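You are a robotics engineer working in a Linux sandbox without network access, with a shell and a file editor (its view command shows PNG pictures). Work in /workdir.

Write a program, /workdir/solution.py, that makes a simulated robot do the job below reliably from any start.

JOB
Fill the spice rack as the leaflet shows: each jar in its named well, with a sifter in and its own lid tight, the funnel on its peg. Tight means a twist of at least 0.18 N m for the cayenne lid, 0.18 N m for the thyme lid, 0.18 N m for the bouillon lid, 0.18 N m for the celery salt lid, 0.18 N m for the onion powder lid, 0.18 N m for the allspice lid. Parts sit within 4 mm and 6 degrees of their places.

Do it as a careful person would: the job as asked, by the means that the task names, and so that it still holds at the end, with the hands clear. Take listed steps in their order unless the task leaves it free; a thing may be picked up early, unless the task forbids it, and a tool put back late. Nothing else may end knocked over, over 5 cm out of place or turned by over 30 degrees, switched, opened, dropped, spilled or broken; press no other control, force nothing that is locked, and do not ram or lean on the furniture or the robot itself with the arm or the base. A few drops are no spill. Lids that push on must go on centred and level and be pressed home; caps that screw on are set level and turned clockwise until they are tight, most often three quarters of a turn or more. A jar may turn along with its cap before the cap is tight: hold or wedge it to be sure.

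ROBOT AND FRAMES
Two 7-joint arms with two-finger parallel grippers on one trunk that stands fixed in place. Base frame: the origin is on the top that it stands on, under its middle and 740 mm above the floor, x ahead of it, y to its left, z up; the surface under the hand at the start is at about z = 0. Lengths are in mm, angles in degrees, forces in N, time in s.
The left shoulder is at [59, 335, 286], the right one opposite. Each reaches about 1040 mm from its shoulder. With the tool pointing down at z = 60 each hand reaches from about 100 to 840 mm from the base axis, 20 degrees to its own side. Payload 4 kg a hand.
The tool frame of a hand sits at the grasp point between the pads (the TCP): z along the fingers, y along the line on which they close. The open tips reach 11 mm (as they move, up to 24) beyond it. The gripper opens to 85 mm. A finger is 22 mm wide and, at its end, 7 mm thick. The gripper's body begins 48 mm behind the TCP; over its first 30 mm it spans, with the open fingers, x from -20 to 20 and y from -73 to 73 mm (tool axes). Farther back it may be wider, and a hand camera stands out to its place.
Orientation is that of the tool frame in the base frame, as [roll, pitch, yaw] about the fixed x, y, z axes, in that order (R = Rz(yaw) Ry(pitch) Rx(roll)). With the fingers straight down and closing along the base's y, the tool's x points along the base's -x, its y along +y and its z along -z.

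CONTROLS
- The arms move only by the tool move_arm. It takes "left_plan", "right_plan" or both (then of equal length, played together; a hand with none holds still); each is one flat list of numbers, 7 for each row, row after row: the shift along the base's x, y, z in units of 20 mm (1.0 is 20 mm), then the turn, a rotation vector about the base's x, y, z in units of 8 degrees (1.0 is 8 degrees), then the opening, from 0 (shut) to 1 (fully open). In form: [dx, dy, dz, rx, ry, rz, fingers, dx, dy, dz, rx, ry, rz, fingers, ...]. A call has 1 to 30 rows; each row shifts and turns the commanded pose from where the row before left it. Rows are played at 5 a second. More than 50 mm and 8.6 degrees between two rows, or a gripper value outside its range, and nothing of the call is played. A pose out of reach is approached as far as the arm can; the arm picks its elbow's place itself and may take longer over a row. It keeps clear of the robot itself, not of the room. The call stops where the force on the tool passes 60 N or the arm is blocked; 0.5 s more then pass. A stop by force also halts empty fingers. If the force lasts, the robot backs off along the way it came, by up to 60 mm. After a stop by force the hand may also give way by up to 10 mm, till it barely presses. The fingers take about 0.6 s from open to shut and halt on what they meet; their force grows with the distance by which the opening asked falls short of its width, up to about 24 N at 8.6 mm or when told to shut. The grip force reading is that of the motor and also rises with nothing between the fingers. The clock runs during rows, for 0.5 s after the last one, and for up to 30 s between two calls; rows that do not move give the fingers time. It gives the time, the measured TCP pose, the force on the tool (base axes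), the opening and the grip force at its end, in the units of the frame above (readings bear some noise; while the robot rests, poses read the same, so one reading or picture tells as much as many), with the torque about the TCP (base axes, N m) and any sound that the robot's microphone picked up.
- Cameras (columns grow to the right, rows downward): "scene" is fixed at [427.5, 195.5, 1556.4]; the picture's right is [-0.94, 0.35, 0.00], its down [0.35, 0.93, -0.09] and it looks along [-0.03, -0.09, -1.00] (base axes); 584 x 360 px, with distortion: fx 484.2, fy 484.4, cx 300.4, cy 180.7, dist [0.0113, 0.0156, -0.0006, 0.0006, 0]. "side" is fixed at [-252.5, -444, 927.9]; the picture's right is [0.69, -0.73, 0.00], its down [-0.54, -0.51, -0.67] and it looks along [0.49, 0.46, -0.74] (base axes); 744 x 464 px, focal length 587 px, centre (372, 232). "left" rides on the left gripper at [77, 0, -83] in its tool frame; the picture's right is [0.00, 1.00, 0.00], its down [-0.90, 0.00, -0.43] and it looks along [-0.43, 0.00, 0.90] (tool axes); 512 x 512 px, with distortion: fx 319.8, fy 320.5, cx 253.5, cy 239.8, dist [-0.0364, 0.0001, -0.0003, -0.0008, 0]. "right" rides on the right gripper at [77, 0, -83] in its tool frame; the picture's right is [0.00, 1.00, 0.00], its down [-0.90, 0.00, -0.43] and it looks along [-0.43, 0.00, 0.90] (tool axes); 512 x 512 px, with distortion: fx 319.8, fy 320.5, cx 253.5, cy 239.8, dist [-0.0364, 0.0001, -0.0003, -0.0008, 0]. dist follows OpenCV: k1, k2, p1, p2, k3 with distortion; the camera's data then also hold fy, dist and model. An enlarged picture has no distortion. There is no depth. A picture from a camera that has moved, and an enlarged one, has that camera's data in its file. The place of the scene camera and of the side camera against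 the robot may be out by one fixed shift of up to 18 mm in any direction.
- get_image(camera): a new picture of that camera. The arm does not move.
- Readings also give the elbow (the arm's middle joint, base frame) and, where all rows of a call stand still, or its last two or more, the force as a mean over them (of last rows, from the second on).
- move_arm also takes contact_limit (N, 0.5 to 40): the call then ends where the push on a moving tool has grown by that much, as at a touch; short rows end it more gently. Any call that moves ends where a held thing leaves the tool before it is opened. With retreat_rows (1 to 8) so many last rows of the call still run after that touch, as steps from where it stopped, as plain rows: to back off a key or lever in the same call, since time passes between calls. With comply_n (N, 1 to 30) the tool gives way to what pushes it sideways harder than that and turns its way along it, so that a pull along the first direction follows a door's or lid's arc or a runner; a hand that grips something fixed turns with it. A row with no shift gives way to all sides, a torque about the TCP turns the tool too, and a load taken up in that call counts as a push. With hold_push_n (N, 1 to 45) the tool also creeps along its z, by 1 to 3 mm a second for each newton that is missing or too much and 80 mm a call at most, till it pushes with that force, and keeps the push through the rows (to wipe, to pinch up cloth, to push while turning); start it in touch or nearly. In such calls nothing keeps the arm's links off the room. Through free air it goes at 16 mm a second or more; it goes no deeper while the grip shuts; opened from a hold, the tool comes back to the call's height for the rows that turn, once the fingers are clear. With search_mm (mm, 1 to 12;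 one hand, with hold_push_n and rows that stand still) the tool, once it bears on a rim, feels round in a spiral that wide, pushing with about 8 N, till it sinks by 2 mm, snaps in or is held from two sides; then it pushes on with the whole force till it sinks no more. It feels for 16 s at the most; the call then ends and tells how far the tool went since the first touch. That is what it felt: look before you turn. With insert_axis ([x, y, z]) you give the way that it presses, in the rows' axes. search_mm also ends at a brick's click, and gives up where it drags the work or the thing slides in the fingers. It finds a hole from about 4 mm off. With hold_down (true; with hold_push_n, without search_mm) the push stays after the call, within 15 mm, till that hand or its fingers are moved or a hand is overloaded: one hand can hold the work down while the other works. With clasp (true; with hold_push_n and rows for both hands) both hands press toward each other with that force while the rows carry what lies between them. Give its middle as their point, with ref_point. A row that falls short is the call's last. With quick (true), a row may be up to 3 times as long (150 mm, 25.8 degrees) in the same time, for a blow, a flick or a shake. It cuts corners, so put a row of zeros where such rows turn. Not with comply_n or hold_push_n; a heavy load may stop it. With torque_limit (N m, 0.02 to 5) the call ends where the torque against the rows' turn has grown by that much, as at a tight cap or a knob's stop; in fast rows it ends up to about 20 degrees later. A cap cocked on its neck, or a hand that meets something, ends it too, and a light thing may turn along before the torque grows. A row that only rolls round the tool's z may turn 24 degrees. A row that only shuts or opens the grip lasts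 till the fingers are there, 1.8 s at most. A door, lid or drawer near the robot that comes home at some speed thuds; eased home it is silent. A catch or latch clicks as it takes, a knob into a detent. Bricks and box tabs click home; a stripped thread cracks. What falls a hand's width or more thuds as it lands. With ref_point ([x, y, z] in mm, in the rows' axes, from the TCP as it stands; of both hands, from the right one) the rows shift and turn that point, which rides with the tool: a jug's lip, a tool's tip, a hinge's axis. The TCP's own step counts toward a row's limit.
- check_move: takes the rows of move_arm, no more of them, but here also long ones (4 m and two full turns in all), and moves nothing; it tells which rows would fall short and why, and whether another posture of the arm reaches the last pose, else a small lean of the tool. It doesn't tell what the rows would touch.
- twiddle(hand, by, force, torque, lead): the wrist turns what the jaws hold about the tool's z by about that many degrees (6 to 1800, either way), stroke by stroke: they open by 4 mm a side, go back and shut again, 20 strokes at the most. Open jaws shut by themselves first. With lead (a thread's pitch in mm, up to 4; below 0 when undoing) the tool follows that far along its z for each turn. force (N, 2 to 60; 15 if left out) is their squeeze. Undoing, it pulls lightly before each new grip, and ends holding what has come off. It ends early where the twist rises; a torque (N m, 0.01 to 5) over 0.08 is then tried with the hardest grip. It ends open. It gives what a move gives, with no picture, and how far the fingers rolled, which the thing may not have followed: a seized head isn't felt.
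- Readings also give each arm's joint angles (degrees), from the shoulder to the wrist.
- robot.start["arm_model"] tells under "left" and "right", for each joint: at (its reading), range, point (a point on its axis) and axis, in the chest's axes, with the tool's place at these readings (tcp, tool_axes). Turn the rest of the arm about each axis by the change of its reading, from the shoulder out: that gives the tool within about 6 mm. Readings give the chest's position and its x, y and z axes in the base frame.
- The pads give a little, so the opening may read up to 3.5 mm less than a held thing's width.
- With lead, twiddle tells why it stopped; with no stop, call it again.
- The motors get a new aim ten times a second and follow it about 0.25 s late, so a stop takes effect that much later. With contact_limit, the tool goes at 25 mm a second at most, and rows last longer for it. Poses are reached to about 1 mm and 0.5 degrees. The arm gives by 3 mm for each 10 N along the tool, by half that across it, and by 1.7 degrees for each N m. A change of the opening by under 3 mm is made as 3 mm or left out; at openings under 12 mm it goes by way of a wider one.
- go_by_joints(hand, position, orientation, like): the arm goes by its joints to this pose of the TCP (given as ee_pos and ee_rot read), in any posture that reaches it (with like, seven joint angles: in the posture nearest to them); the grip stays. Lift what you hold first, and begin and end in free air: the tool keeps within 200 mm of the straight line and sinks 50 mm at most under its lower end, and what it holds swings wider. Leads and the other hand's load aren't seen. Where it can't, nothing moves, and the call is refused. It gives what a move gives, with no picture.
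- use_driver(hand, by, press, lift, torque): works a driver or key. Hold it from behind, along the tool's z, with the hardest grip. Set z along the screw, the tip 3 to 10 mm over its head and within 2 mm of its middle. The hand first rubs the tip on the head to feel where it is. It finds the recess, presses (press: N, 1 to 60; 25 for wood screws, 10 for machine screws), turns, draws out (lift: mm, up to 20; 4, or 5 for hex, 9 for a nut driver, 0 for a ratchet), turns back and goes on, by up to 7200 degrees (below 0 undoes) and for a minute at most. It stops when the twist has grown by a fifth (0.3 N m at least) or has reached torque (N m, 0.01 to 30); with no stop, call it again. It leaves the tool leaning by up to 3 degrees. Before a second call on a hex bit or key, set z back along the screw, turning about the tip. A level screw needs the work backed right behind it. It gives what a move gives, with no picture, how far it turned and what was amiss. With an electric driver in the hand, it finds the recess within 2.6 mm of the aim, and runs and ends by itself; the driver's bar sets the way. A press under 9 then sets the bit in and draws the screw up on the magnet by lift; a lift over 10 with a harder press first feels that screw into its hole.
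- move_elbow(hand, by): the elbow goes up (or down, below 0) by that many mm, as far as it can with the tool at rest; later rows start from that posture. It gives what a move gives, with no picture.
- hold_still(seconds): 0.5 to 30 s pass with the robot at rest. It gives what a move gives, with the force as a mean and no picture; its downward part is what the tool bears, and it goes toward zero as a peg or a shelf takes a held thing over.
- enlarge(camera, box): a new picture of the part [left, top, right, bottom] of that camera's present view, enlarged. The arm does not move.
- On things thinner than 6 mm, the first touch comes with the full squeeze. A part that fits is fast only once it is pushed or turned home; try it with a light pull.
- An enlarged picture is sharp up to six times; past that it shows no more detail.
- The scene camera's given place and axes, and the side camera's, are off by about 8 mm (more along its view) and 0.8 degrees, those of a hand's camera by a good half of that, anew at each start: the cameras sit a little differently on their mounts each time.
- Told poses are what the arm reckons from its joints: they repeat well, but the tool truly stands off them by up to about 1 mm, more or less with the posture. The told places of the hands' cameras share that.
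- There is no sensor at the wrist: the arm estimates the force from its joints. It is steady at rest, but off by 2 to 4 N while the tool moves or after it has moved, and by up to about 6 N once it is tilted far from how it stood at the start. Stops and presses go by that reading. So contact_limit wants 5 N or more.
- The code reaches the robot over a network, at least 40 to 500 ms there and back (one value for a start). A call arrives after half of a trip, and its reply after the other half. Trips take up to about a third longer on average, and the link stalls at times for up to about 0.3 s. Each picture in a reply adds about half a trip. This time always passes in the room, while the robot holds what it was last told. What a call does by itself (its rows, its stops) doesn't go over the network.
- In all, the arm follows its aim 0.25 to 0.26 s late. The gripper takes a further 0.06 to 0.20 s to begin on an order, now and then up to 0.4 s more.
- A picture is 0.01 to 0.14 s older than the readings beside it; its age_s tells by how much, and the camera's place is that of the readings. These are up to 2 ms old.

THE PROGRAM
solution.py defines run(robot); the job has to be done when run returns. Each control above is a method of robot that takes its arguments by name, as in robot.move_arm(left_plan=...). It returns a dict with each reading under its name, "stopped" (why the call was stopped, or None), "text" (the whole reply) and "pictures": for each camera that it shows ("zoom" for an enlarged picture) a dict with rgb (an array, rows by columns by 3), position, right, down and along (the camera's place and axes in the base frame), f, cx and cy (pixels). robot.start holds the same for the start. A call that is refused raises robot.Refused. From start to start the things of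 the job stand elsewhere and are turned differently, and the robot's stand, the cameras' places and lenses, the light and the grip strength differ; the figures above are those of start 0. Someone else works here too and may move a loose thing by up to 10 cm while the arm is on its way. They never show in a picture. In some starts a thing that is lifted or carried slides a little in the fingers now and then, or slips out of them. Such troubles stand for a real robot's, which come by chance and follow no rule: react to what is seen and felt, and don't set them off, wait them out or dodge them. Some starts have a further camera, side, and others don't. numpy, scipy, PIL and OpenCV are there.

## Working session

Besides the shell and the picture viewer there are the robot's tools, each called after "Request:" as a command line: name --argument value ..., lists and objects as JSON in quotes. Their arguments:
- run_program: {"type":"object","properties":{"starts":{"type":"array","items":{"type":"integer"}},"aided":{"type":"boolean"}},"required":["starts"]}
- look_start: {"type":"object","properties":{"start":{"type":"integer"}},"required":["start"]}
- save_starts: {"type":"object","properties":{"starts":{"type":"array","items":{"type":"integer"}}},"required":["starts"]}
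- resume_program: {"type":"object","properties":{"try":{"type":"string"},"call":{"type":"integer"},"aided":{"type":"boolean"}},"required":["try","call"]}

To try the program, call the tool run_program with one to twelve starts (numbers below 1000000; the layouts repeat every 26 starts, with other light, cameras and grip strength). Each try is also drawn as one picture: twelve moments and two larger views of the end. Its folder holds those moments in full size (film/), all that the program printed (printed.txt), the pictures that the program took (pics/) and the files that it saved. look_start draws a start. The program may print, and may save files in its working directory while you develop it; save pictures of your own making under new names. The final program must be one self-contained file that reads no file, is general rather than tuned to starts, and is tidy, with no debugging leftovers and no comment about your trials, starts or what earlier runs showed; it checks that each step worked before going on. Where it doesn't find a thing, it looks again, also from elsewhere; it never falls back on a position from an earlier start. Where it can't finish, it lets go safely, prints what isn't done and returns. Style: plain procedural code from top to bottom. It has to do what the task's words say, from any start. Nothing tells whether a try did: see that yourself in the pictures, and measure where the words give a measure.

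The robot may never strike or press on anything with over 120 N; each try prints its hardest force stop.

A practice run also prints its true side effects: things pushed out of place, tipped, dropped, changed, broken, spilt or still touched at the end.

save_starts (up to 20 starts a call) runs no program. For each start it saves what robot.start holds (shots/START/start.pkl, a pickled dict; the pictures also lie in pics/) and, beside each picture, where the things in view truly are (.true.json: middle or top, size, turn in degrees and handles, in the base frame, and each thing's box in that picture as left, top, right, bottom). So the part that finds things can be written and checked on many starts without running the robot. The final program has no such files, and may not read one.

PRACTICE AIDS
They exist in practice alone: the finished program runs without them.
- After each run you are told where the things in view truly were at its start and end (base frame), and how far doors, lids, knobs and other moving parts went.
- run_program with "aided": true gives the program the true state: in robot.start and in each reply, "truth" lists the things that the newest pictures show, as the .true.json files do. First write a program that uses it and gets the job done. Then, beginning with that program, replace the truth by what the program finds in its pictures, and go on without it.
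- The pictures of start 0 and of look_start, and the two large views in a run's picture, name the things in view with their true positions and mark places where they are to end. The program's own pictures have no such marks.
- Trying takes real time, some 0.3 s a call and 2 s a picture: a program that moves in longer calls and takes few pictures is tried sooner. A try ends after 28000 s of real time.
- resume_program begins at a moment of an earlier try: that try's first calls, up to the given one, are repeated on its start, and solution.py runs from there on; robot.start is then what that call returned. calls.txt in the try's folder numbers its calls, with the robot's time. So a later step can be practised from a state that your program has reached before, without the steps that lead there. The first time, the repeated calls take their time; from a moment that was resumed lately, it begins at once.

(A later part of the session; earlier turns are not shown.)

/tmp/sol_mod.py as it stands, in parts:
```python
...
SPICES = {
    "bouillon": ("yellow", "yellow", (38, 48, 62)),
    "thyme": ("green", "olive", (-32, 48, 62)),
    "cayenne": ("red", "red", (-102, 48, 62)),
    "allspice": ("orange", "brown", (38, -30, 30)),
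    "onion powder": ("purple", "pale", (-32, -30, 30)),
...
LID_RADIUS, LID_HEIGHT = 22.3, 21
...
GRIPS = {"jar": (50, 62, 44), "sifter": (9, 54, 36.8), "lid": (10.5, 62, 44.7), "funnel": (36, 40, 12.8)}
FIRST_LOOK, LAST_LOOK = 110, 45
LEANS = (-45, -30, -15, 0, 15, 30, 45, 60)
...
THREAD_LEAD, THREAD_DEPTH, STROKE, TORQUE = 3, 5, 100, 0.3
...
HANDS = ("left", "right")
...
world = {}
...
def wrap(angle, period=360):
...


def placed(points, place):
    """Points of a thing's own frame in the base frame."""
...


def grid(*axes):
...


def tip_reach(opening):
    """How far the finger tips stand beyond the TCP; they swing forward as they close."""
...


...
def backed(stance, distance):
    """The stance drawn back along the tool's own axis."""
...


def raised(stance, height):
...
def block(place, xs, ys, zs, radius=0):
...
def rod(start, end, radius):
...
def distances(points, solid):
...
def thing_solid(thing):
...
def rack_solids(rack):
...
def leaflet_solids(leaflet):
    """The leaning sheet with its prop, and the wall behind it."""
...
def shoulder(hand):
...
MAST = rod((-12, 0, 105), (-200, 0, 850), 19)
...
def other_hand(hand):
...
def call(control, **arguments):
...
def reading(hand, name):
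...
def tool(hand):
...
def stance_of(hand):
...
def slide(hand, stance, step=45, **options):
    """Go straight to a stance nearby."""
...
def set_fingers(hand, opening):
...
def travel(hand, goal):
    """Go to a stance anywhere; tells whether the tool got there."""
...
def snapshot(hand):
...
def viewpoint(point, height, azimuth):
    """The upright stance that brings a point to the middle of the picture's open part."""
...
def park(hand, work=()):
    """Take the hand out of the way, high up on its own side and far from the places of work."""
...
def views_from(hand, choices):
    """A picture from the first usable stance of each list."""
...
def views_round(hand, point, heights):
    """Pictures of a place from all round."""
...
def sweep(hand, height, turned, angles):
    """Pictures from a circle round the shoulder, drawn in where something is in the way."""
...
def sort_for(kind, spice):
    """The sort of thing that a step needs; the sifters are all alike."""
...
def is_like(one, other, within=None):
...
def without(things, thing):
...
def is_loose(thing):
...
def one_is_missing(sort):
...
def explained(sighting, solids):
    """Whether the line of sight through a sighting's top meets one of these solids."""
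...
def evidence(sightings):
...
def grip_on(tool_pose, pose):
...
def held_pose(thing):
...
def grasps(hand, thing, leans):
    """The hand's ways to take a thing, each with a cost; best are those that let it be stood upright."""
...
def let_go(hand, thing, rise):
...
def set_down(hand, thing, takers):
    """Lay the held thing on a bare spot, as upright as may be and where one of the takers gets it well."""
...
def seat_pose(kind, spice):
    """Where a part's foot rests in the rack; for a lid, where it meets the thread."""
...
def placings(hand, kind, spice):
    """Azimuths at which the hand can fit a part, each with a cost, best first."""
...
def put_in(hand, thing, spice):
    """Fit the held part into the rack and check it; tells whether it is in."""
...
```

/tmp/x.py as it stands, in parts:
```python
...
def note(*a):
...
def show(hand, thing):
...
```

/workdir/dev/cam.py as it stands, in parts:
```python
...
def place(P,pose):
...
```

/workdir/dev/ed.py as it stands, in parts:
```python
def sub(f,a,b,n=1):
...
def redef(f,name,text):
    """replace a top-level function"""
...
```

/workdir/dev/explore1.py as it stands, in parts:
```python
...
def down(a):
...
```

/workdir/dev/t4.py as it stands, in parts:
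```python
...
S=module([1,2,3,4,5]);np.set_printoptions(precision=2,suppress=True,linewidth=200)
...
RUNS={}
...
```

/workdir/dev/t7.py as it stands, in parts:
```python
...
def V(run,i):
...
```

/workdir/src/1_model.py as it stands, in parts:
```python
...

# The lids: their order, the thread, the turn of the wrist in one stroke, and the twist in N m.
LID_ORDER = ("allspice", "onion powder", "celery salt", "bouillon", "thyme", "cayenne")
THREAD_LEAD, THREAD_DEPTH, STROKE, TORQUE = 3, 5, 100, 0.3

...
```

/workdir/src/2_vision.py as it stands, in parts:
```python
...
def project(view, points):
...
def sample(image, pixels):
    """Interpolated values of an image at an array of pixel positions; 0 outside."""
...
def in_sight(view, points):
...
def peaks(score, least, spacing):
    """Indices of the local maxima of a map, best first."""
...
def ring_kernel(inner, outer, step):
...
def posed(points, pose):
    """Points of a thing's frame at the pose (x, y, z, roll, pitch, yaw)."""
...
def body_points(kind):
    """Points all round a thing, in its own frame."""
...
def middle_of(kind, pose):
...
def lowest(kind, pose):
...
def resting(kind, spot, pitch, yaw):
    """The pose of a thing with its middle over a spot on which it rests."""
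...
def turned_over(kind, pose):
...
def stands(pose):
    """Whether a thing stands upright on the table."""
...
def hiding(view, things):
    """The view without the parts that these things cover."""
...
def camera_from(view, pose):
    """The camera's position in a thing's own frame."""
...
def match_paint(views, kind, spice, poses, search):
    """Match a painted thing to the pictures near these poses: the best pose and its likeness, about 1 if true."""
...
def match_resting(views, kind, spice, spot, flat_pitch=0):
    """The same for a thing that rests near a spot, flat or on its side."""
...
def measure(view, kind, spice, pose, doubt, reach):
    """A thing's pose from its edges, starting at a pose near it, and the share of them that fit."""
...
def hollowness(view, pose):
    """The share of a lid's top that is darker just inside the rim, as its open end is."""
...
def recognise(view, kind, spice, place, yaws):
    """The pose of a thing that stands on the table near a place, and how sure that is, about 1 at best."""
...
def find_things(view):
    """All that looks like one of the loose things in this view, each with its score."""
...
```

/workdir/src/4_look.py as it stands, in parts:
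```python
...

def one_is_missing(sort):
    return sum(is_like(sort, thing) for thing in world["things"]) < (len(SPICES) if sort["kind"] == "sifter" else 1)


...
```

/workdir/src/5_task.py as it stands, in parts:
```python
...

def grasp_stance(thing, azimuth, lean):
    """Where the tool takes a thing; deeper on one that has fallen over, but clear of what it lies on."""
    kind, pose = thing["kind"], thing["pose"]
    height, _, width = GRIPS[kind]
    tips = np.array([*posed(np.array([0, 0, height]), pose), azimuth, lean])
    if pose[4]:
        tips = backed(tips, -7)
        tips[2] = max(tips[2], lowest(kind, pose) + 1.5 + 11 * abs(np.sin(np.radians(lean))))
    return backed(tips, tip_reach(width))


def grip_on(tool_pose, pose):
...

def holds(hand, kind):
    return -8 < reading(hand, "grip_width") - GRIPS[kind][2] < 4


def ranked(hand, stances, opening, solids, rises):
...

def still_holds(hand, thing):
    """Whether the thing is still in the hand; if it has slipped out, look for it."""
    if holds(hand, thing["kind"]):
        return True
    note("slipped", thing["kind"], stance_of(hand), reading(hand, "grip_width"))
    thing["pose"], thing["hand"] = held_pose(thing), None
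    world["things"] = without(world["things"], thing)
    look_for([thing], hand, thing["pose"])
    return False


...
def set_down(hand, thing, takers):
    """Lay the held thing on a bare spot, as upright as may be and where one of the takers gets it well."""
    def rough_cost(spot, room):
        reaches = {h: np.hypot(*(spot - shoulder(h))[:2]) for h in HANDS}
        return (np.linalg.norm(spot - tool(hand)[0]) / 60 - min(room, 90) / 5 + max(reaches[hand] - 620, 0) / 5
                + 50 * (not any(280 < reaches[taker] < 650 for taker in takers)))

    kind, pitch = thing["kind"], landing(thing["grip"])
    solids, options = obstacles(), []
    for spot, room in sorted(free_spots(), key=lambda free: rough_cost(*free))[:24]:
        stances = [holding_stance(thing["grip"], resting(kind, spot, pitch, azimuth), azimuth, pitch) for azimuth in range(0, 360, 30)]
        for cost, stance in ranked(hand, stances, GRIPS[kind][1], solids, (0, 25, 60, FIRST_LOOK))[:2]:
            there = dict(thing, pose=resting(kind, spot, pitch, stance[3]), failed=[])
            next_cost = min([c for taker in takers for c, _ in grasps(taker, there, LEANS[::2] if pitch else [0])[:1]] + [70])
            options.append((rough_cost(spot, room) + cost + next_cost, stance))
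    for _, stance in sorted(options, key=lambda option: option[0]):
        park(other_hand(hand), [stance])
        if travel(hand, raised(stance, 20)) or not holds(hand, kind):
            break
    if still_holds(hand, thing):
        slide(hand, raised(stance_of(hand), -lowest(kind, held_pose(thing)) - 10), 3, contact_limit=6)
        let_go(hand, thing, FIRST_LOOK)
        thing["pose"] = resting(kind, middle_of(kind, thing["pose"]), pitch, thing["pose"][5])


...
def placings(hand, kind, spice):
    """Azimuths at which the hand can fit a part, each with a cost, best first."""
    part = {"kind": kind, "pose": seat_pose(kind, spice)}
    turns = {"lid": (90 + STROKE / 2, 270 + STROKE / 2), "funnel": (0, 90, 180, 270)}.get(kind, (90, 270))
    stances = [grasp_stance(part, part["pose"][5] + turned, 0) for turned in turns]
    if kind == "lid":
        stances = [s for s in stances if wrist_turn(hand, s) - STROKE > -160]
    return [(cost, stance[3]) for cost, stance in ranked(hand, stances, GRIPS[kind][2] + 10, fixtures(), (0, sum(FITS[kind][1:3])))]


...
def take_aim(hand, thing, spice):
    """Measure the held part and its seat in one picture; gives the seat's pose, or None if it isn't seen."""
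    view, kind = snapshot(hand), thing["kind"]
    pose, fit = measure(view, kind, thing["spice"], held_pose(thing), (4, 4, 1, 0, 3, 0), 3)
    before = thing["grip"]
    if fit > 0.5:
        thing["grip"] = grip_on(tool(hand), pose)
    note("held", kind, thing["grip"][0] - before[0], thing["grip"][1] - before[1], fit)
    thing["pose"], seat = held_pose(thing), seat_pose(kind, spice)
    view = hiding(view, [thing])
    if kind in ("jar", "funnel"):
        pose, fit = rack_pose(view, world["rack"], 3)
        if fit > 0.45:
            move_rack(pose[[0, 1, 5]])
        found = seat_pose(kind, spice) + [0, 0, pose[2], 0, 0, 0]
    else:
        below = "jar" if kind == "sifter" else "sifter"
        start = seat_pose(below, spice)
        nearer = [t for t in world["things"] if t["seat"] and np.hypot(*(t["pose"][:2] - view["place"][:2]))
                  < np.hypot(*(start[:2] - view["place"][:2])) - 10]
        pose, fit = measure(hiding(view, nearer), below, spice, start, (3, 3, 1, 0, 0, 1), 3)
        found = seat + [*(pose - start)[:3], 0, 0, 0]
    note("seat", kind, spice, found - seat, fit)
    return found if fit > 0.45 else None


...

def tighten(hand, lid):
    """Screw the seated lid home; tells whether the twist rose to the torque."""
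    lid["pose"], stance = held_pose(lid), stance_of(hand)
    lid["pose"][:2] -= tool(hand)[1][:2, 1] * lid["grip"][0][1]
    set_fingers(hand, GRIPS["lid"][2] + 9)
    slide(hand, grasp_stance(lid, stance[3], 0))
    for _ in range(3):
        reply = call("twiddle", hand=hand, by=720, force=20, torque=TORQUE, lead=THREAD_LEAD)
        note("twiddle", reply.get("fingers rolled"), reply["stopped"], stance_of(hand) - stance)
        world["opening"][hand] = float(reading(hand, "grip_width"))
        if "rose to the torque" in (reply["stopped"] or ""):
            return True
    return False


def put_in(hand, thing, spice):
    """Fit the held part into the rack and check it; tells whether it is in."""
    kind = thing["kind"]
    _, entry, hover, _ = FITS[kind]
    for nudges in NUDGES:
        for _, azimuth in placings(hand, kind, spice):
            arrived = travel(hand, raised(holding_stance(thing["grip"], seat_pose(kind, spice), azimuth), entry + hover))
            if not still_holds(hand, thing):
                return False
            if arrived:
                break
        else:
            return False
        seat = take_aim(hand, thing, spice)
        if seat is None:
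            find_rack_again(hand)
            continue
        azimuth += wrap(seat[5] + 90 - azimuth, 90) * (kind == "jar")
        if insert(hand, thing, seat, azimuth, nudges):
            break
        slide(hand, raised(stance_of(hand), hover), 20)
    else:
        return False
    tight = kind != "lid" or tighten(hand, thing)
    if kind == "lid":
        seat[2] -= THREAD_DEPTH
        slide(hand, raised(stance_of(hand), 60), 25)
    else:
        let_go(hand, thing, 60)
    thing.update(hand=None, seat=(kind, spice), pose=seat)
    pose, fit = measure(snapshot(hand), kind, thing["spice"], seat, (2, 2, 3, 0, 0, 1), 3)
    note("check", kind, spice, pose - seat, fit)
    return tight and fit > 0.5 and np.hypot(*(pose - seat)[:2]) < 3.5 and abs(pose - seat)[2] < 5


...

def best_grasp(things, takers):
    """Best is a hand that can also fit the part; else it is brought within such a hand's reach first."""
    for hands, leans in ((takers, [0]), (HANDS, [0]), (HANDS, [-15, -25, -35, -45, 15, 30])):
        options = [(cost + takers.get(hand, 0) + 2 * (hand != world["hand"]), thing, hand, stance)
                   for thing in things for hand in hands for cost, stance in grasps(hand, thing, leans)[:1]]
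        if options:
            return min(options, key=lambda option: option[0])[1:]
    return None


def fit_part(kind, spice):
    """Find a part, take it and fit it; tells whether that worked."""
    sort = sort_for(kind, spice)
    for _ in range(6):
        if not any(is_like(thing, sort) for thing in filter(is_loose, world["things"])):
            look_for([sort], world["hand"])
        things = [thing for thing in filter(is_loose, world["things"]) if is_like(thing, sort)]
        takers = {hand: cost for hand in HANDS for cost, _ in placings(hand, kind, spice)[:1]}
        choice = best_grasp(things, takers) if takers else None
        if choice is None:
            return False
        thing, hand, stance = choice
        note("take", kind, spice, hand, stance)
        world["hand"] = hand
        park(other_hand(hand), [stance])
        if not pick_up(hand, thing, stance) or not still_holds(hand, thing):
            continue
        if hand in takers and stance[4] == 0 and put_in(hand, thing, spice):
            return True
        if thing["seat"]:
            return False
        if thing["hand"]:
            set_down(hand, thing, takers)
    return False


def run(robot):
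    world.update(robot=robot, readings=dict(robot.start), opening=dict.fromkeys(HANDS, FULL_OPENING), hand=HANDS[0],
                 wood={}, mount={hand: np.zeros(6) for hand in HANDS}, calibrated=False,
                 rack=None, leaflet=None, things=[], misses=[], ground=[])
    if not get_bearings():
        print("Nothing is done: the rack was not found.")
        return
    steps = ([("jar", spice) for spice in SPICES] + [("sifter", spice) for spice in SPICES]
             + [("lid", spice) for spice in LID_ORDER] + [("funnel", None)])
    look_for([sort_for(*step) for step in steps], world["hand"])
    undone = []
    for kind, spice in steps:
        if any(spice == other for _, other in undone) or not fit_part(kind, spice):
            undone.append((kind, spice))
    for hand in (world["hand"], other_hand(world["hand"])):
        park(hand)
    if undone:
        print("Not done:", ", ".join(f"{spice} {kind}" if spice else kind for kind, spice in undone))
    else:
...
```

```bash
cd /workdir/dev; cat > e3.py <<'E'
from ed import *
# --- neighbours
redef('O','fixtures','''
def fixtures():
    """What stays where it is: the camera mast, the arms' columns, the rack, the leaflet and the next work places."""
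    solids = [block((0, 0, 0), (-116, 73), (-30, 30), (80, 110)), rod((0, 0, 0), (0, 0, 50), 50),
              rod((0, 0, 0), (0, 0, 100), 35), MAST]
    solids += [rod(shoulder(hand) * [1, 1, 0], shoulder(hand) + [0, 0, 50], 52) for hand in HANDS]
    if world["rack"] is not None:
        solids += rack_solids(world["rack"]) + leaflet_solids(world["leaflet"])
        solids += [block((*world["rack"][:2], world["leaflet"][2]), xs, (-2000, 2000), (0, 285)) for xs in ((-2000, -610), (610, 2000))]
    return solids
''')
# --- look
redef('L','take_note','''
def is_doubtful(sighting):
    return sum(is_like(sighting, miss, 15) for miss in world["misses"]) > 1


def add_thing(sort, pose):
    world["things"].append({"kind": sort["kind"], "spice": sort["spice"], "pose": pose, "hand": None, "seat": None, "failed": []})
    world["ground"] += [pose[:2]] * stands(pose)


def take_note(views):
    """Bring the list of things that stand on the table up to date with what these views show."""
    solids = fixtures() + [thing_solid(thing) for thing in world["things"] if not thing["hand"] and not stands(thing["pose"])]
    sightings = [s for view in views for s in find_things(view) if not explained(s, solids) and not is_doubtful(s)]
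    unseen = []
    for thing in filter(is_loose, world["things"]):
        if any(is_like(s, thing, 8) and s["score"] > 0.7 for s in sightings):
            solids.append(thing_solid(thing))
        elif stands(thing["pose"]):
            unseen.append(thing)
    sightings = [s for s in sightings if not explained(s, solids)]
    while sightings:
        group = max(([other for other in sightings if is_like(s, other, 10)] for s in sightings), key=evidence)
        if evidence(group) < 0.82:
            return
        best = max(group, key=lambda s: s["score"])
        found = dict(best, pose=np.r_[np.median([s["pose"][:2] for s in group], 0), best["pose"][2:]])
        gone = [t for t in unseen if is_like(t, found, 35) or (not one_is_missing(found) and is_like(t, found, 150)
                and any(in_sight(view, posed(body_points(t["kind"]), t["pose"])).all() for view in views))]
        accepted = gone or one_is_missing(found)
        if gone:
            thing = min(gone, key=lambda t: np.linalg.norm((t["pose"] - found["pose"])[:2]))
            thing.update(pose=found["pose"], failed=[])
            unseen = without(unseen, thing)
        elif accepted:
            add_thing(found, found["pose"])
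        sightings = [s for s in sightings if not is_like(s, found, 10) and s is not best
                     and not (accepted and explained(s, [thing_solid(found)]))]


def landing_places(step):
    """A grid over the work place: on the table, on the rack and on what is in it."""
    span = np.arange(-650, 650, step)
    spots = placed(grid(span, span, [0]), world["rack"])
    for solid in rack_solids(world["rack"])[:3] + [thing_solid(thing) for thing in world["things"] if thing["seat"]]:
        over = distances(spots * [1, 1, 0] + [0, 0, solid[0][2]], solid) < 0
        spots[over, 2] = np.maximum(spots[over, 2], solid[0][2] + solid[2][2])
    return spots.reshape(len(span), len(span), 3)


def find_fallen(views, sort):
    """Add a thing that has fallen to the list, if these views agree on where and how it lies."""
    kind, spice, step = sort["kind"], sort["spice"], 4
    known = [t for t in world["things"] if not t["hand"] and (not t["seat"] or is_like(t, sort))]
    views = [hiding(view, known) for view in views]
    spots, colour = landing_places(step), SPICES[spice][0] if spice else "white"
    pixels = [project(view, spots + [0, 0, 36 if kind == "jar" else 14]) for view in views]
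    votes, seen = (sum(sample(view[name] & view["open"], p) for view, p in zip(views, pixels)) for name in (colour, "open"))
    inside, outside = (cv2.filter2D(votes / np.maximum(seen, 2), -1, ring_kernel(*radii, step)) for radii in ((0, 12), (40, 50)))
    solids, matches = fixtures(), []
    for cell in peaks(inside - outside, 0.25, 5)[:12]:
        watching = [view for view in views if in_sight(view, spots[cell][None] + [0, 0, 14])[0]]
        if len(watching) > 1 and all(distances(spots[cell] + [0, 0, 14], solid) > 8 for solid in solids):
            pose, likeness = match_resting(watching, kind, spice, spots[cell])
            note("candidate", kind, spots[cell], middle_of(kind, pose), pose[4:], len(watching), likeness)
            if likeness > 0.72 and not is_doubtful(dict(sort, pose=pose)):
                matches.append((likeness, pose))
    if matches:
        add_thing(sort, max(matches, key=lambda match: match[0])[1])
''')
redef('L','look_for','''
def look_for(sorts, hand, near=None, fallen=True):
    """Look from one place after another, round a place or all over, until none of these sorts is missing."""
    for hand in (hand, other_hand(hand)):
        if not any(map(one_is_missing, sorts)):
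            break
        if near is None:
            park(other_hand(hand))
            views = itertools.chain(sweep(hand, 300, -90, (135, 100, 65, 30, -5, -40, -70, -100, -130)),
                                    sweep(hand, 330, 0, (-130, -100, -65, -30, 5, 40, 75, 110)))
        else:
            park(other_hand(hand), [near])
            above = [viewpoint(near, z, stance_of(hand)[3]) for z in (260, 330)]
            views = itertools.chain(views_from(hand, [above]), views_round(hand, near, (300,) * 4))
        recent = []
        for view in views:
            take_note([view])
            recent = recent[-4:] + [view]
            for sort in sorts:
                if fallen and len(recent) > 2 and one_is_missing(sort):
                    find_fallen(recent, sort)
            if not any(map(one_is_missing, sorts)):
                break
''')
redef('L','lose','''
def look_again(hand, thing):
    """Strike a thing off the list, and look for it round the place where it was last."""
    world["things"] = without(world["things"], thing)
    look_for([thing], hand, middle_of(thing["kind"], thing["pose"]))
''')
E
python3 e3.py; grep -n "slipped\|pic\|lose\|sound" ../runs/022_start0/log.txt | awk '$3!="pic" || ($4>=55 && $4<=125)' | cut -c1-110 | awk '$3=="pic"{printf "%s%s%s ",$4,substr($5,1,1),substr($6,1,1);next}{print "\n"$0}'; for r in 020_start0 022_start12 022_start28; do echo; echo $r;  grep "slipped\|pic\|lose" ../runs/$r/log.txt | awk '$2=="pic"{if(n>0){printf "%s%s%s ",$3,substr($4,1,1),substr($5,1,1);n--};next}{print "\n"$0;n=14}'; done
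```

```text
42:  107.0     lid allspice [ 451.4 -170.     0. ]

50:  107.0     jar allspice [597.5 352.4  36. ]

68:  195.8 lose funnel None [ 383.5 -267.2]

71:  201.3 locate lid allspice [ 451.3 -169.1    0. ] [0. 0. 0.] 0.93

73:  205.2 locate lid allspice [ 451.3 -168.9    0. ] [0.  0.2 0. ] 1.00
55rp 56r_ 57lp 
128:  417.3 locate lid allspice [ 450.8 -170.7    0. ] [-0.8 -1.1  0. ] 0.93
58lp 
130:  421.4 locate lid allspice [ 450.6 -170.9    0. ] [-0.2 -0.2  0. ] 1.00
59l_ 60lp 61lp 62l_ 63lp 
140:  462.2 locate lid allspice [ 448.9 -171.5    0. ] [-0.7  0.   0. ] 1.00
64lp 
142:  466.1 locate lid allspice [ 449.3 -171.6    0. ] [ 0.4 -0.1  0. ] 1.00

145:  473.6 slipped lid [ 448.8 -106.4  182.5  -44.7   -0.1] 0.0

146:  473.6 DROP lid allspice [ 448.8 -106.6  150. ]
65lv 66lv 67lv 68lv 69lv 70lp 71lp 72l_ 73lp 
163:  532.1 locate jar allspice [596.9 351.4  26.6] [ 0.  -1.4 -0.4] 0.89
74lp 
165:  536.3 locate jar allspice [597.6 351.4  26.6] [0.7 0.  0. ] 0.81
75l_ 76lp 
169:  560.0 locate lid allspice [ 360.9 -217.5    0. ] [0.7 0.8 0. ] 0.67
77lp 
171:  564.1 locate lid allspice [ 360.  -217.2    0. ] [-0.9  0.3  0. ] 0.85
78l_ 79lp 80lp 81l_ 82lp 
181:  602.9 locate lid allspice [ 360. -218.    0.] [0.7 0.6 0. ] 0.83
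83lp 
183:  607.4 locate lid allspice [ 359.4 -217.9    0. ] [-0.6  0.1  0. ] 0.91
84l_ 85lp 
187:  631.2 locate jar allspice [597.3 350.1  26.8] [-0.2 -1.4 -0.2] 0.93
86lp 
189:  635.7 locate jar allspice [597.4 350.6  26.7] [ 0.1  0.5 -0.1] 0.81
87l_ 88lp 89lp 90l_ 91rp 92rp 93r_ 94rp 95rp 96r_ 97rp 98rp 99r_ 100rp 101rp 102r_ 103rp 104rp 105r_ 106rp 107rp 108r_ 109rp 110rp 111r_ 112rp 113rp 114r_ 115rp 116rp 117r_ 118rp 
254:  892.9 locate lid allspice [ 358.4 -218.1    0. ] [ 0. -0.  0.] 0.85
119rp 
256:  896.7 locate lid allspice [ 358.3 -217.7    0. ] [-0.1  0.3  0. ] 0.83
120r_ 
020_start0

  107.5     lid allspice [ 451.5 -170.4    0. ]

  107.5     jar allspice [597.5 353.3  36. ]
22lp 23lp 24lt 25lp 26lp 27lp 28lt 29lt 30lt 31lt 32lp 33lp 34lp 35lt 
  249.5 take jar allspice left [596.  352.5  72.1 117.    0. ]
37lp 
  254.5 locate jar allspice [597.4 351.7  26.8] [-0.8 -1.6 -0.2] 0.89
38lp 
  259.3 locate jar allspice [597.2 351.7  26.7] [-0.2 -0.  -0. ] 0.80
39lt 
  270.3 seat jar allspice [ 0.2 -0.2  0.1  0.   0.   0.1] 0.71
40lp 
  279.9 check jar allspice [-0.3 -0.8  2.   0.   0.   0.1] 0.67

  279.9 done jar allspice
41lp 42lp 43lt 44lp 45lp 46lp 47lp 48lp 49lt 50lp 51lp 52lp 
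  368.3 slipped sifter [186.  149.4 178.7 -48.5   0.2] 0.0
53lv 54lp 55lp 56lt 57lp 58lp 
  406.8 lose sifter None [163.4  78.7]
59lv 60lv 61lv 62lv 63lp 
  428.3 lose sifter None [163.4  77.6]
64lv 65lv 66lv 67lv 68lv 69rv 70rv 71rv 72rv 73rv 74lp 75lp 76lt 77lp 
  558.9 take sifter allspice right [241.7 194.2  32.1  75.    0. ]
82rp 83rp 84rt 
  589.2 seat sifter allspice [0.7 1.  0.1 0.  0.  0. ] 0.90
85rp 
  597.7 check sifter allspice [ 0.3  1.3 -1.1  0.   0.   8.3] 1.00

  597.7 done sifter allspice
86lp 87lp 88lp 89lp 
  647.4 slipped sifter [429.9  80.2 176.7  -9.7  -0.7] 6.1
90lv 91lv 92lv 93lv 94lv 95rv 96rv 97rv 98rv 99rv 100lv 101lv 102lv 103lv 
 1092.8 take lid allspice left [ 451.3 -169.4   32.5  315.     0. ]
168lp 
 1105.3 locate lid allspice [ 450.6 -170.4    0. ] [0. 0. 0.] 0.71
169lp 
 1109.5 locate lid allspice [ 450.8 -170.5    0. ] [ 0.2 -0.1  0. ] 0.87
170lt 
 1118.9 seat lid allspice [ 1.2  0.7 -0.1  0.   0.   0. ] 1.00
171lp 
 1171.0 check lid allspice [-0.7 -0.7  0.6  0.   0.  -0. ] 0.78

 1171.0 done lid allspice
172lp 173lp 174lt 175lp 176lp 177lp 178lt 179lp 180rp 181rp 182rt 183rp 184rp 185rp 
 1482.1 lose funnel None [224.4  85.4]
204lv 205lv 206lv 207lp 208lp 
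 1503.4 lose funnel None [224.2  85.2]
209lv 210lv 211lv 212lv 213lv 214rv 215rv 216rv 217rv 218rv 219lv 220lv 221lv 222lv 
022_start12

  121.1     lid allspice [199.  -74.9   0. ]

  121.1     jar allspice [533.6 321.5  81. ]
22rp 23rp 24r_ 25rp 26rp 
  192.8 lose sifter None [ 359.9 -234.8]
27rv 28rp 29rp 30r_ 31rp 32rp 33r_ 34rp 35rp 36r_ 37rp 38rp 39r_ 40lp 
  345.6 locate jar allspice [533.2 321.4  78. ] [-1.  1. -3.] 0.97
47lp 
  350.5 locate jar allspice [533.6 321.   78.4] [ 0.4 -0.4  0.4] 0.95
48l_ 49lp 50lp 51l_ 52lp 53lp 54l_ 55lp 56lp 57l_ 58rp 59rp 60r_ 61rp 
  570.0 locate lid allspice [199.1 -74.4   0. ] [-0. -0.  0.] 0.93
74rp 
  574.3 locate lid allspice [199.1 -74.5   0. ] [-0. -0.  0.] 0.98
75r_ 76lp 77lp 78l_ 79lp 80lp 81l_ 82lp 83lp 84l_ 85lp 86lp 87l_ 88lp 
  758.6 locate lid allspice [199.8 -74.6   0. ] [-0.  0.  0.] 0.98
95rp 
  763.8 locate lid allspice [199.9 -74.5   0. ] [0.1 0.1 0. ] 1.00
96r_ 97rp 98rp 99r_ 100rp 101rp 102r_ 103rp 104rp 105r_ 106rp 107rp 108r_ 109rp 
022_start28

  133.5     lid allspice [ 379.1 -186.2    0. ]

  133.5     jar allspice [246.4 465.4  81. ]
22rp 23rp 
  185.6 slipped lid [ 308.3 -315.2   81.8   -0.     0.6] 0.0
24rv 25rv 26rv 27rv 28rv 29rp 30rp 31r_ 32rp 33rp 34r_ 35rp 36rp 37r_ 
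  397.3 locate lid allspice [ 377.9 -187.4    0. ] [0.1 0.  0. ] 0.96
50lp 
  401.8 locate lid allspice [ 377.8 -187.8    0. ] [-0.1 -0.4  0. ] 1.00
51l_ 52lp 53lp 54l_ 55lp 56lp 57l_ 58lp 59lp 60l_ 61lp 62lp 
  527.4 slipped sifter [376.4 129.3 220.5   5.1   0. ] 0.0
63lv 64lv 65lv 66lv 67lv 68lp 69lp 70l_ 71lp 72lp 73l_ 74lp 75lp 76l_ 
  813.1 locate lid allspice [ 377.6 -188.1    0. ] [-0.  0.  0.] 1.00
96lp 
  818.4 locate lid allspice [ 377.6 -188.2    0. ] [ 0.  -0.1  0. ] 1.00
97l_ 98lp 99lp 100l_ 101lp 102lp 103l_ 104lp 105lp 106l_ 
```

```bash
cd /workdir/dev; cat > e4.py <<'E'
from ed import *
redef('T','grasp_stance','''
def grasp_stance(thing, azimuth, lean):
    """Where the tool takes a thing; deeper on one that has fallen, but clear of what it lies on."""
    kind, pose = thing["kind"], thing["pose"]
    height, _, width = GRIPS[kind]
    tips = np.array([*posed(np.array([0, 0, height]), pose), azimuth, lean])
    if has_fallen(thing):
        tips = backed(tips, -7)
        tips[2] = max(tips[2], lowest(kind, pose) + (1.5 if lean else 3) + 11 * abs(np.sin(np.radians(lean))))
    return backed(tips, tip_reach(width))
''')
sub('L','''def one_is_missing(sort):''','''def has_fallen(thing):
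    """Whether a loose thing does anything but stand upright on the table."""
    return not thing["seat"] and (thing["pose"][4] != 0 or abs(thing["pose"][2]) > 1)


def one_is_missing(sort):''')
redef('V','stands','')
sub('L','''    world["things"].append({"kind": sort["kind"], "spice": sort["spice"], "pose": pose, "hand": None, "seat": None, "failed": []})
    world["ground"] += [pose[:2]] * stands(pose)
''','''    world["things"].append({"kind": sort["kind"], "spice": sort["spice"], "pose": pose, "hand": None, "seat": None, "failed": []})
''')
sub('L','''            add_thing(found, found["pose"])
''','''            add_thing(found, found["pose"])
            world["ground"].append(found["pose"][:2])
''')
sub('L','if not thing["hand"] and not stands(thing["pose"])]','if thing["seat"] or has_fallen(thing)]')
sub('L','elif stands(thing["pose"]):','elif not has_fallen(thing):')
redef('T','holds','''
def holds(hand, kind):
    return reading(hand, "grip_width") > 0.7 * GRIPS[kind][2]
''')
redef('T','locate','''
def right_way_up(view, spice, pose):
    """A lid's pose, turned over if the end that the camera sees tells so."""
    ray = camera_from(view, pose) - [0, 0, LID_HEIGHT / 2]
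    if abs(ray[2]) < 0.25 * np.linalg.norm(ray):
        return pose
    facing, away = (pose, turned_over("lid", pose))[::1 if ray[2] > 0 else -1]
    finer, _ = measure(view, "lid", spice, facing, (3, 3, 0, 0, 0, 5 * (pose[4] % 180 != 0)), 3)
    note("hollow", hollowness(view, finer))
    return away if hollowness(view, finer) > 0.5 else facing


def locate(view, thing):
    """A thing's pose from close by, or None if it isn't at its place."""
    kind, spice, pose = thing["kind"], thing["spice"], thing["pose"]
    if has_fallen(thing):
        found = match_paint([view], kind, spice, [pose], 4)[1] > 0.45
    else:
        pose, score = recognise(view, kind, spice, pose, pose[5] + np.arange(-45, 45, 3))
        found = score > (0.4 if kind == "funnel" else 0.6)
        if kind == "jar":
            finer, fit = measure(view, kind, spice, pose, (2, 2, 0, 0, 0, 4), 2.5)
            pose, score = (finer, score) if fit > 0.6 else match_resting([view], kind, spice, pose[:3])
            found = score > 0.6
        elif not found:
            pose, score = match_paint([view], kind, spice, [thing["pose"]], 8)
            found = score > 0.7
    note("locate", kind, spice, pose, (pose - thing["pose"])[[0, 1, 5]], found)
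    if found and kind == "lid":
        return right_way_up(view, spice, pose)
    return pose if found else None
''')
redef('T','pick_up','''
def go_down(hand, thing, stance):
    """Bring the open fingers down round a thing, looking twice on the way; gives what went wrong, or None."""
    for rise in (LAST_LOOK, 0):
        view, expected = snapshot(hand), thing["pose"]
        if rise:
            take_note([view])
        pose = locate(view, thing)
        if pose is None:
            return "gone"
        thing["pose"] = pose
        twist = wrap(pose[5] - expected[5], 90) if thing["kind"] == "jar" else 0
        if np.linalg.norm((pose - expected)[:5]) > 8 or abs(twist) > 16:
            return "moved"
        stance = grasp_stance(thing, stance[3] + twist, stance[4])
        if slide(hand, backed(stance, rise), 15, contact_limit=7):
            return "blocked"
    return None


def close_on(hand, thing):
    """Shut the fingers and tell whether they have the thing; a sifter that feels too narrow is upside down."""
    kind = thing["kind"]
    set_fingers(hand, 0)
    spare = reading(hand, "grip_width") - GRIPS[kind][2]
    if not holds(hand, kind) or (spare > 4 and not has_fallen(thing)):
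        set_fingers(hand, GRIPS[kind][1])
        return False
    if kind == "sifter" and spare < -4 and not has_fallen(thing):
        thing["pose"] = turned_over(kind, thing["pose"])
    offset, lean = grip_on(tool(hand), thing["pose"])
    thing.update(hand=hand, grip=(offset * [1, 0, 1], lean))
    return True


def pick_up(hand, thing, stance):
    """Take a loose thing; tells whether the hand has it."""
    world["opening"][hand], world["hand"] = GRIPS[thing["kind"]][1], hand
    park(other_hand(hand), [stance])
    if not travel(hand, backed(stance, FIRST_LOOK)):
        thing["failed"].append((hand, stance))
        return False
    trouble = go_down(hand, thing, stance)
    if not trouble and close_on(hand, thing):
        slide(hand, raised(stance_of(hand), 20), 10)
        return still_holds(hand, thing)
    note("grasp failed", trouble, thing["kind"], stance_of(hand) - stance, reading(hand, "grip_width"))
    slide(hand, backed(stance, FIRST_LOOK))
    if trouble != "moved":
        thing["failed"].append((hand, stance))
    if trouble == "gone" or (trouble != "moved" and has_fallen(thing)):
        world["misses"].append(thing)
        look_again(hand, thing)
    return False
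''')
redef('T','still_holds','''
def still_holds(hand, thing):
    """Whether the thing is still in the hand; if it has slipped out, look for it."""
    if holds(hand, thing["kind"]):
        return True
    note("slipped", thing["kind"], stance_of(hand), reading(hand, "grip_width"))
    thing["pose"], thing["hand"] = held_pose(thing), None
    look_again(hand, thing)
    return False
''')
sub('T','''        thing["pose"] = resting(kind, middle_of(kind, thing["pose"]), pitch, thing["pose"][5])
''','''        thing["pose"] = resting(kind, middle_of(kind, thing["pose"]) * [1, 1, 0], pitch, thing["pose"][5])
        if pitch % 180:
            look_again(hand, thing)
''')
sub('T','part = {"kind": kind, "pose": seat_pose(kind, spice)}','part = {"kind": kind, "seat": (kind, spice), "pose": seat_pose(kind, spice)}')
redef('T','tighten','''
def tighten(hand, lid):
    """Screw the seated lid home, and off again if it jams early; tells whether it is tight."""
    stance, rolled = stance_of(hand), 0
    lid["pose"][:2] -= tool(hand)[1][:2, 1] * lid["grip"][0][1]
    set_fingers(hand, GRIPS["lid"][2] + 9)
    slide(hand, grasp_stance(lid, stance[3], 0))
    for _ in range(4):
        reply = call("twiddle", hand=hand, by=720, force=20, torque=TORQUE, lead=THREAD_LEAD)
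        note("twiddle", reply.get("fingers rolled"), reply["stopped"], stance_of(hand) - stance)
        rolled += abs(reply.get("fingers rolled", 0))
        if "rose to the torque" in (reply["stopped"] or ""):
            if rolled > LEAST_TURN:
                return True
            call("twiddle", hand=hand, by=-rolled - 90, force=20, lead=-THREAD_LEAD)
            rolled = 0
    return False


def sits(hand, thing):
    """Whether a fitted part is seen in its place, from close by or else from elsewhere."""
    seat = thing["pose"]
    for view in itertools.chain([snapshot(hand)], views_round(hand, seat, (seat[2] + 130,) * 4)):
        pose, fit = measure(view, thing["kind"], thing["spice"], seat, (2, 2, 3, 0, 0, 1), 3)
        note("check", thing["kind"], thing["seat"][1], pose - seat, fit)
        if fit > 0.5 and np.hypot(*(pose - seat)[:2]) < 3.5 and abs(pose - seat)[2] < 5:
            return True
    return False
''')
sub('M','THREAD_LEAD, THREAD_DEPTH, STROKE, TORQUE = 3, 5, 100, 0.3','THREAD_LEAD, THREAD_DEPTH, STROKE, LEAST_TURN, TORQUE = 3, 5, 100, 240, 0.3')
sub('M','# The lids: their order, the thread, the turn of the wrist in one stroke, and the twist in N m.','# The lids: their order, the thread, the wrist\'s turn in one stroke and at least in all, and the twist in N m.')
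sub('T','''    tight = kind != "lid" or tighten(hand, thing)
    if kind == "lid":
        seat[2] -= THREAD_DEPTH
        slide(hand, raised(stance_of(hand), 60), 25)
    else:
        let_go(hand, thing, 60)
    thing.update(hand=None, seat=(kind, spice), pose=seat)
    pose, fit = measure(snapshot(hand), kind, thing["spice"], seat, (2, 2, 3, 0, 0, 1), 3)
    note("check", kind, spice, pose - seat, fit)
    return tight and fit > 0.5 and np.hypot(*(pose - seat)[:2]) < 3.5 and abs(pose - seat)[2] < 5
''','''    thing.update(seat=(kind, spice), pose=held_pose(thing))
    fast = kind != "lid" or tighten(hand, thing)
    let_go(hand, thing, 60)
    thing["pose"] = seat - [0, 0, THREAD_DEPTH * (kind == "lid"), 0, 0, 0]
    return fast and sits(hand, thing)
''')
sub('T','''    before = thing["grip"]
    if fit > 0.5:
        thing["grip"] = grip_on(tool(hand), pose)
    note("held", kind, thing["grip"][0] - before[0], thing["grip"][1] - before[1], fit)
''','''    note("held", kind, grip_on(tool(hand), pose)[0] - thing["grip"][0], grip_on(tool(hand), pose)[1] - thing["grip"][1], fit)
    if fit > 0.5:
        thing["grip"] = grip_on(tool(hand), pose)
''')
redef('T','best_grasp','''
def best_grasp(things, takers):
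    """What has fallen comes first; else best is an upright hand that can also fit the part."""
    fallen = [thing for thing in things if has_fallen(thing)]
    standing_up = [thing for thing in things if not has_fallen(thing)]
    for choice, hands, leans in ((fallen, HANDS, LEANS), (standing_up, takers, [0]), (standing_up, HANDS, [0]), (standing_up, HANDS, LEANS)):
        options = [(cost + takers.get(hand, 0) + 2 * (hand != world["hand"]), hand, thing, stance)
                   for thing in choice for hand in hands for cost, stance in grasps(hand, thing, leans)[:1]]
        if options:
            return min(options, key=lambda option: option[0])[1:]
    return None
''')
redef('T','fit_part','''
def fit_part(kind, spice):
    """Find a part, take it and fit it, by way of the table if it has to be righted or handed over; tells whether that worked."""
    sort = sort_for(kind, spice)
    for _ in range(14):
        if not any(is_like(thing, sort) for thing in filter(is_loose, world["things"])):
            look_for([sort], world["hand"])
        things = [thing for thing in filter(is_loose, world["things"]) if is_like(thing, sort)]
        takers = {hand: cost for hand in HANDS for cost, _ in placings(hand, kind, spice)[:1]}
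        choice = best_grasp(things, takers) if takers else None
        if choice is None:
            return False
        hand, thing, stance = choice
        note("take", kind, spice, hand, stance, thing["pose"])
        if not pick_up(hand, thing, stance):
            continue
        if hand in takers and stance[4] == 0 and not has_fallen(thing) and put_in(hand, thing, spice):
            return True
        if thing["seat"]:
            return False
        if thing["hand"]:
            set_down(hand, thing, takers)
    return False
''')
sub('T','look_for([sort_for(*step) for step in steps], world["hand"])','look_for([sort_for(*step) for step in steps], world["hand"], fallen=False)')
sub('L','if thing["seat"] or has_fallen(thing)]','if thing["seat"] or (is_loose(thing) and has_fallen(thing))]')
E
python3 e4.py; cat > t10.py <<'E'
from t7 import *
import time
S.note=lambda *a: print('     ',*[f'{x:.2f}' if isinstance(x,float) else x for x in a])
def ff(run,ids,kind,spice,drop=None):
    V(run,ids[0]); R=RUNS[run]; r=R['rec'][ids[0]]
    world.update(things=[dict(t) for t in r['things'] if not(drop is not None and t['kind']==kind and t['spice']==spice and np.hypot(*(t['pose'][:2]-drop))<60)],rack=r['rack'],leaflet=R['leaflet'],misses=[])
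    n=len(world['things']); t=time.time(); find_fallen([V(run,i) for i in ids],{'kind':kind,'spice':spice})
    print(run,ids,kind,'->',[ (middle_of(kind,t['pose']),t['pose'][4:]) for t in world['things'][n:]],f'{time.time()-t:.1f}s')
if __name__=='__main__':
  a,b,c,d='023_start11','023_start16','023_start10','023_start27'
  ff(a,range(24,27),'sifter',None,(176,-125)); ff(b,range(24,27),'sifter',None,(187,-73))
  ff(a,range(43,46),'lid','cayenne',(321,-545)); ff(b,range(37,40),'lid','thyme',(456,-152)); ff(b,range(43,46),'lid','thyme',(216,-104))
  ff(a,range(76,79),'jar','cayenne',(486,-368)); ff(c,range(55,58),'jar','thyme');ff(c,range(55,60),'jar','thyme')
  ff(a,range(82,85),'funnel',None,(146,-22)); ff(b,range(69,72),'funnel',None,(312,-178)); ff(d,range(50,53),'funnel',None,(234,19))
  ff('020_start0',range(59,62),'sifter',None); ff('020_start0',range(90,93),'sifter',None); ff('020_start0',range(90,95),'sifter',None)
  ff('022_start0',range(65,68),'lid','allspice'); ff('022_start28',range(63,66),'sifter',None);ff('022_start28',range(63,68),'sifter',None); ff('022_start28',range(24,27),'lid',[t for t in RUNS['022_start28']['rec'][23]['things'] if t['kind']=='lid' and np.hypot(*(t['pose'][:2]-(308,-315)))<20][0]['spice'])
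E
python3 t10.py
```

```text
      candidate sifter [ 173.32 -128.43    0.  ] [ 173.32 -124.43   18.14] [ 90. 300.] 3 0.92
      candidate sifter [ 486.96 -182.26   62.  ] [ 506.96 -182.26   69.5 ] [0. 3.] 2 0.82
      candidate sifter [-80.86 -65.57   0.  ] [-70.86 -51.57  18.14] [90.  3.] 2 0.90
      candidate sifter [ -77.78 -149.61    0.  ] [ -71.78 -145.61   18.14] [90.  9.] 2 0.87
      candidate sifter [ -86.52 -379.16    0.  ] [ -78.52 -369.16    7.5 ] [0. 0.] 2 0.91
023_start11 range(24, 27) sifter -> [(array([ 173.32, -124.43,   18.14]), array([ 90., 300.]))] 0.9s
      candidate sifter [188.27 -73.44   0.  ] [184.27 -75.44  18.14] [ 90. 300.] 3 0.87
      candidate sifter [-74.39 -50.11   0.  ] [-78.39 -60.11   7.5 ] [0. 9.] 2 0.90
      candidate sifter [ -74.7  -335.34    0.  ] [ -72.7  -333.34   18.14] [90. 30.] 2 0.92
      candidate sifter [ -71.55 -228.65    0.  ] [ -71.55 -256.65   18.14] [90. 27.] 2 0.89
      candidate sifter [ -72.28 -120.95    0.  ] [ -72.28 -128.95   18.14] [90.  9.] 2 0.89
      candidate sifter [ -73.02 -186.92    0.  ] [ -73.02 -202.92   18.14] [90. 18.] 2 0.89
023_start16 range(24, 27) sifter -> [(array([ -72.7 , -333.34,   18.14]), array([90., 30.]))] 1.0s
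      candidate lid [ 320.9 -545.5    0. ] [ 320.9  -543.5    21.87] [90. 60.] 3 1.04
023_start11 range(43, 46) lid -> [(array([ 320.9 , -543.5 ,   21.87]), array([90., 60.]))] 0.3s
      candidate lid [ 457.1  -152.16    0.  ] [ 457.1  -152.16   21.87] [90. 90.] 3 1.00
      candidate lid [414.1   78.27  62.  ] [426.1   88.27  83.87] [ 90. 165.] 2 0.30
023_start16 range(37, 40) lid -> [(array([ 457.1 , -152.16,   21.87]), array([90., 90.]))] 0.5s
      candidate lid [ 225.77 -103.94    0.  ] [ 217.77 -105.94   10.5 ] [0. 3.] 3 0.94
023_start16 range(43, 46) lid -> [(array([ 217.77, -105.94,   10.5 ]), array([0., 3.]))] 0.3s
      candidate jar [ 512.18 -481.19    0.  ] [ 510.18 -495.19   22.  ] [ 90. 255.] 3 1.02
      candidate jar [ 608.21 -192.1     0.  ] [ 584.21 -200.1    22.  ] [90. 69.] 2 0.35
023_start11 range(76, 79) jar -> [(array([ 510.18, -495.19,   22.  ]), array([ 90., 255.]))] 0.7s
      candidate jar [107.87  73.51   0.  ] [117.87  83.51  22.  ] [90. 42.] 2 0.96
023_start10 range(55, 58) jar -> [(array([117.87,  83.51,  22.  ]), array([90., 42.]))] 0.4s
      candidate jar [103.38  76.94   0.  ] [119.38  84.94  22.  ] [90. 39.] 4 0.95
      candidate jar [625.47   5.6    0.  ] [621.47   1.6   22.  ] [ 90. 336.] 2 0.53
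023_start10 range(55, 60) jar -> [(array([119.38,  84.94,  22.  ]), array([90., 39.]))] 1.0s
      candidate funnel [156.23  26.68   0.  ] [152.23  14.68  14.82] [113. 258.] 3 0.80
      candidate funnel [-82.35  94.87   0.  ] [-98.35 114.87  14.82] [113. 153.] 2 0.95
      candidate funnel [-76.87 -65.24   0.  ] [-88.87 -93.24  25.  ] [0. 0.] 2 0.89
      candidate funnel [ -68.94 -349.58    0.  ] [ -86.94 -321.58   14.82] [113. 219.] 2 0.93
      candidate funnel [472.5  -10.87  62.  ] [470.5    3.13  76.82] [113. 129.] 2 0.77
      candidate funnel [ -72.64 -305.73    0.  ] [ -92.64 -279.73   14.82] [113. 216.] 2 0.94
023_start11 range(82, 85) funnel -> [(array([-98.35, 114.87,  14.82]), array([113., 153.]))] 1.1s
      candidate funnel [ 326.45 -208.89    0.  ] [ 318.45 -196.89   14.82] [113. 120.] 3 0.89
      candidate funnel [  22.8  -121.06    0.  ] [  20.8  -105.06   14.82] [113.  84.] 2 0.87
      candidate funnel [ -62.8  -226.81    0.  ] [ -90.8  -234.81   14.82] [113. 177.] 2 0.94
      candidate funnel [ 154.73 -122.55    0.  ] [ 138.73 -110.55   25.  ] [0. 0.] 3 0.87
      candidate funnel [ 159.12 -421.42    0.  ] [ 151.12 -443.42   14.82] [113. 228.] 2 0.84
      candidate funnel [ 101.02 -153.96    0.  ] [  93.02 -159.96   14.82] [113. 204.] 3 0.86
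023_start16 range(69, 72) funnel -> [(array([ -90.8 , -234.81,   14.82]), array([113., 177.]))] 1.2s
      candidate funnel [ 11.05 -70.83   0.  ] [ 31.05 -68.83  14.82] [113.  33.] 2 0.64
023_start27 range(50, 53) funnel -> [] 0.3s
      candidate sifter [162.08  79.04   0.  ] [158.08  77.04   7.5 ] [0. 6.] 3 0.90
      candidate sifter [438.28  80.76  94.31] [444.28  80.76 112.45] [ 90. 186.] 2 0.87
      candidate sifter [89.01 54.95  0.  ] [89.01 56.95  7.5 ] [ 0. -6.] 3 0.82
      candidate sifter [-78.41 334.98   0.  ] [-76.41 324.98  18.14] [ 90. 114.] 2 0.92
      candidate sifter [-94.48  49.64   0.  ] [-78.48  61.64   7.5 ] [0. 0.] 2 0.89
      candidate sifter [351.29  22.52 125.93] [379.29  18.52 144.07] [ 90. 114.] 2 0.64
      candidate sifter [-84.05 421.15   0.  ] [-76.05 415.15  18.14] [ 90. 111.] 2 0.92
      candidate sifter [-81.57 173.22   0.  ] [-79.57 177.22   7.5 ] [0. 9.] 2 0.91
      candidate sifter [446.6   10.37  30.  ] [456.6    4.37  37.5 ] [ 0. -9.] 2 0.65
020_start0 range(59, 62) sifter -> [(array([-76.05, 415.15,  18.14]), array([ 90., 111.]))] 1.5s
      candidate sifter [434.34  81.43  94.31] [436.34  83.43 101.81] [0. 3.] 3 0.69
      candidate sifter [101.51  56.88   0.  ] [105.51  54.88   7.5 ] [0. 6.] 2 0.82
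      candidate sifter [169.97  77.7    0.  ] [163.97  77.7   18.14] [90.  6.] 3 0.91
      candidate sifter [423.61  18.34  94.26] [431.61  12.34 101.76] [0. 6.] 3 0.46
      candidate sifter [116.19 119.31   0.  ] [116.19 113.31   7.5 ] [0. 6.] 2 0.80
      candidate sifter [595.03 -47.33   0.  ] [599.03 -47.33  18.14] [90. 75.] 2 0.86
020_start0 range(90, 93) sifter -> [(array([163.97,  77.7 ,  18.14]), array([90.,  6.]))] 1.3s
      candidate sifter [434.34  81.43  94.31] [434.34  81.43 101.81] [0. 3.] 5 0.71
      candidate sifter [101.51  56.88   0.  ] [105.51  54.88   7.5 ] [0. 6.] 2 0.82
      candidate sifter [169.97  77.7    0.  ] [163.97  77.7   18.14] [90.  6.] 4 0.91
      candidate sifter [419.    15.07  94.26] [425.    11.07 112.4 ] [90. -9.] 5 0.50
      candidate sifter [ 638.67 -172.42    0.  ] [ 646.67 -170.42   18.14] [ 90. 141.] 2 0.87
020_start0 range(90, 95) sifter -> [(array([163.97,  77.7 ,  18.14]), array([90.,  6.]))] 2.1s
      candidate lid [ 357.74 -226.05    0.  ] [ 359.74 -218.05   10.5 ] [ 0. -3.] 3 1.01
022_start0 range(65, 68) lid -> [(array([ 359.74, -218.05,   10.5 ]), array([ 0., -3.]))] 0.4s
      candidate sifter [ 33.16 193.33   0.  ] [ 23.16 195.33   7.5 ] [0. 0.] 2 0.92
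      candidate sifter [177.24 186.88   0.  ] [173.24 186.88  18.14] [90. -9.] 3 0.90
022_start28 range(63, 66) sifter -> [(array([ 23.16, 195.33,   7.5 ]), array([0., 0.]))] 0.7s
      candidate sifter [ 33.16 193.33   0.  ] [ 23.16 195.33   7.5 ] [0. 0.] 2 0.92
      candidate sifter [177.24 186.88   0.  ] [173.24 186.88  18.14] [90. -9.] 4 0.91
      candidate sifter [589.99 149.09   0.  ] [587.99 149.09  18.14] [ 90. 144.] 2 0.92
      candidate sifter [599.41  76.7    0.  ] [607.41  60.7   18.14] [ 90. 255.] 2 0.64
022_start28 range(63, 68) sifter -> [(array([ 23.16, 195.33,   7.5 ]), array([0., 0.]))] 1.3sTraceback (most recent call last):
  File "/workdir/dev/t10.py", line 16, in <module>
    ff('022_start0',range(65,68),'lid','allspice'); ff('022_start28',range(63,66),'sifter',None);ff('022_start28',range(63,68),'sifter',None); ff('022_start28',range(24,27),'lid',[t for t in RUNS['022_start28']['rec'][23]['things'] if t['kind']=='lid' and np.hypot(*(t['pose'][:2]-(308,-315)))<20][0]['spice'])
                                                                                                                                                                                   ~~~~~~~~~~~~~~~~~~~~~~~~~~~~~~~~~~~~~~~~~~~~~~~~~~~~~~~~~~~~~~~~~~~~~~~~~~~~~~~~~~~~~~~~~~~~~~~~~~~~~~~~~~~~~~~~~~~~~~^^^
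IndexError: list index out of range
```

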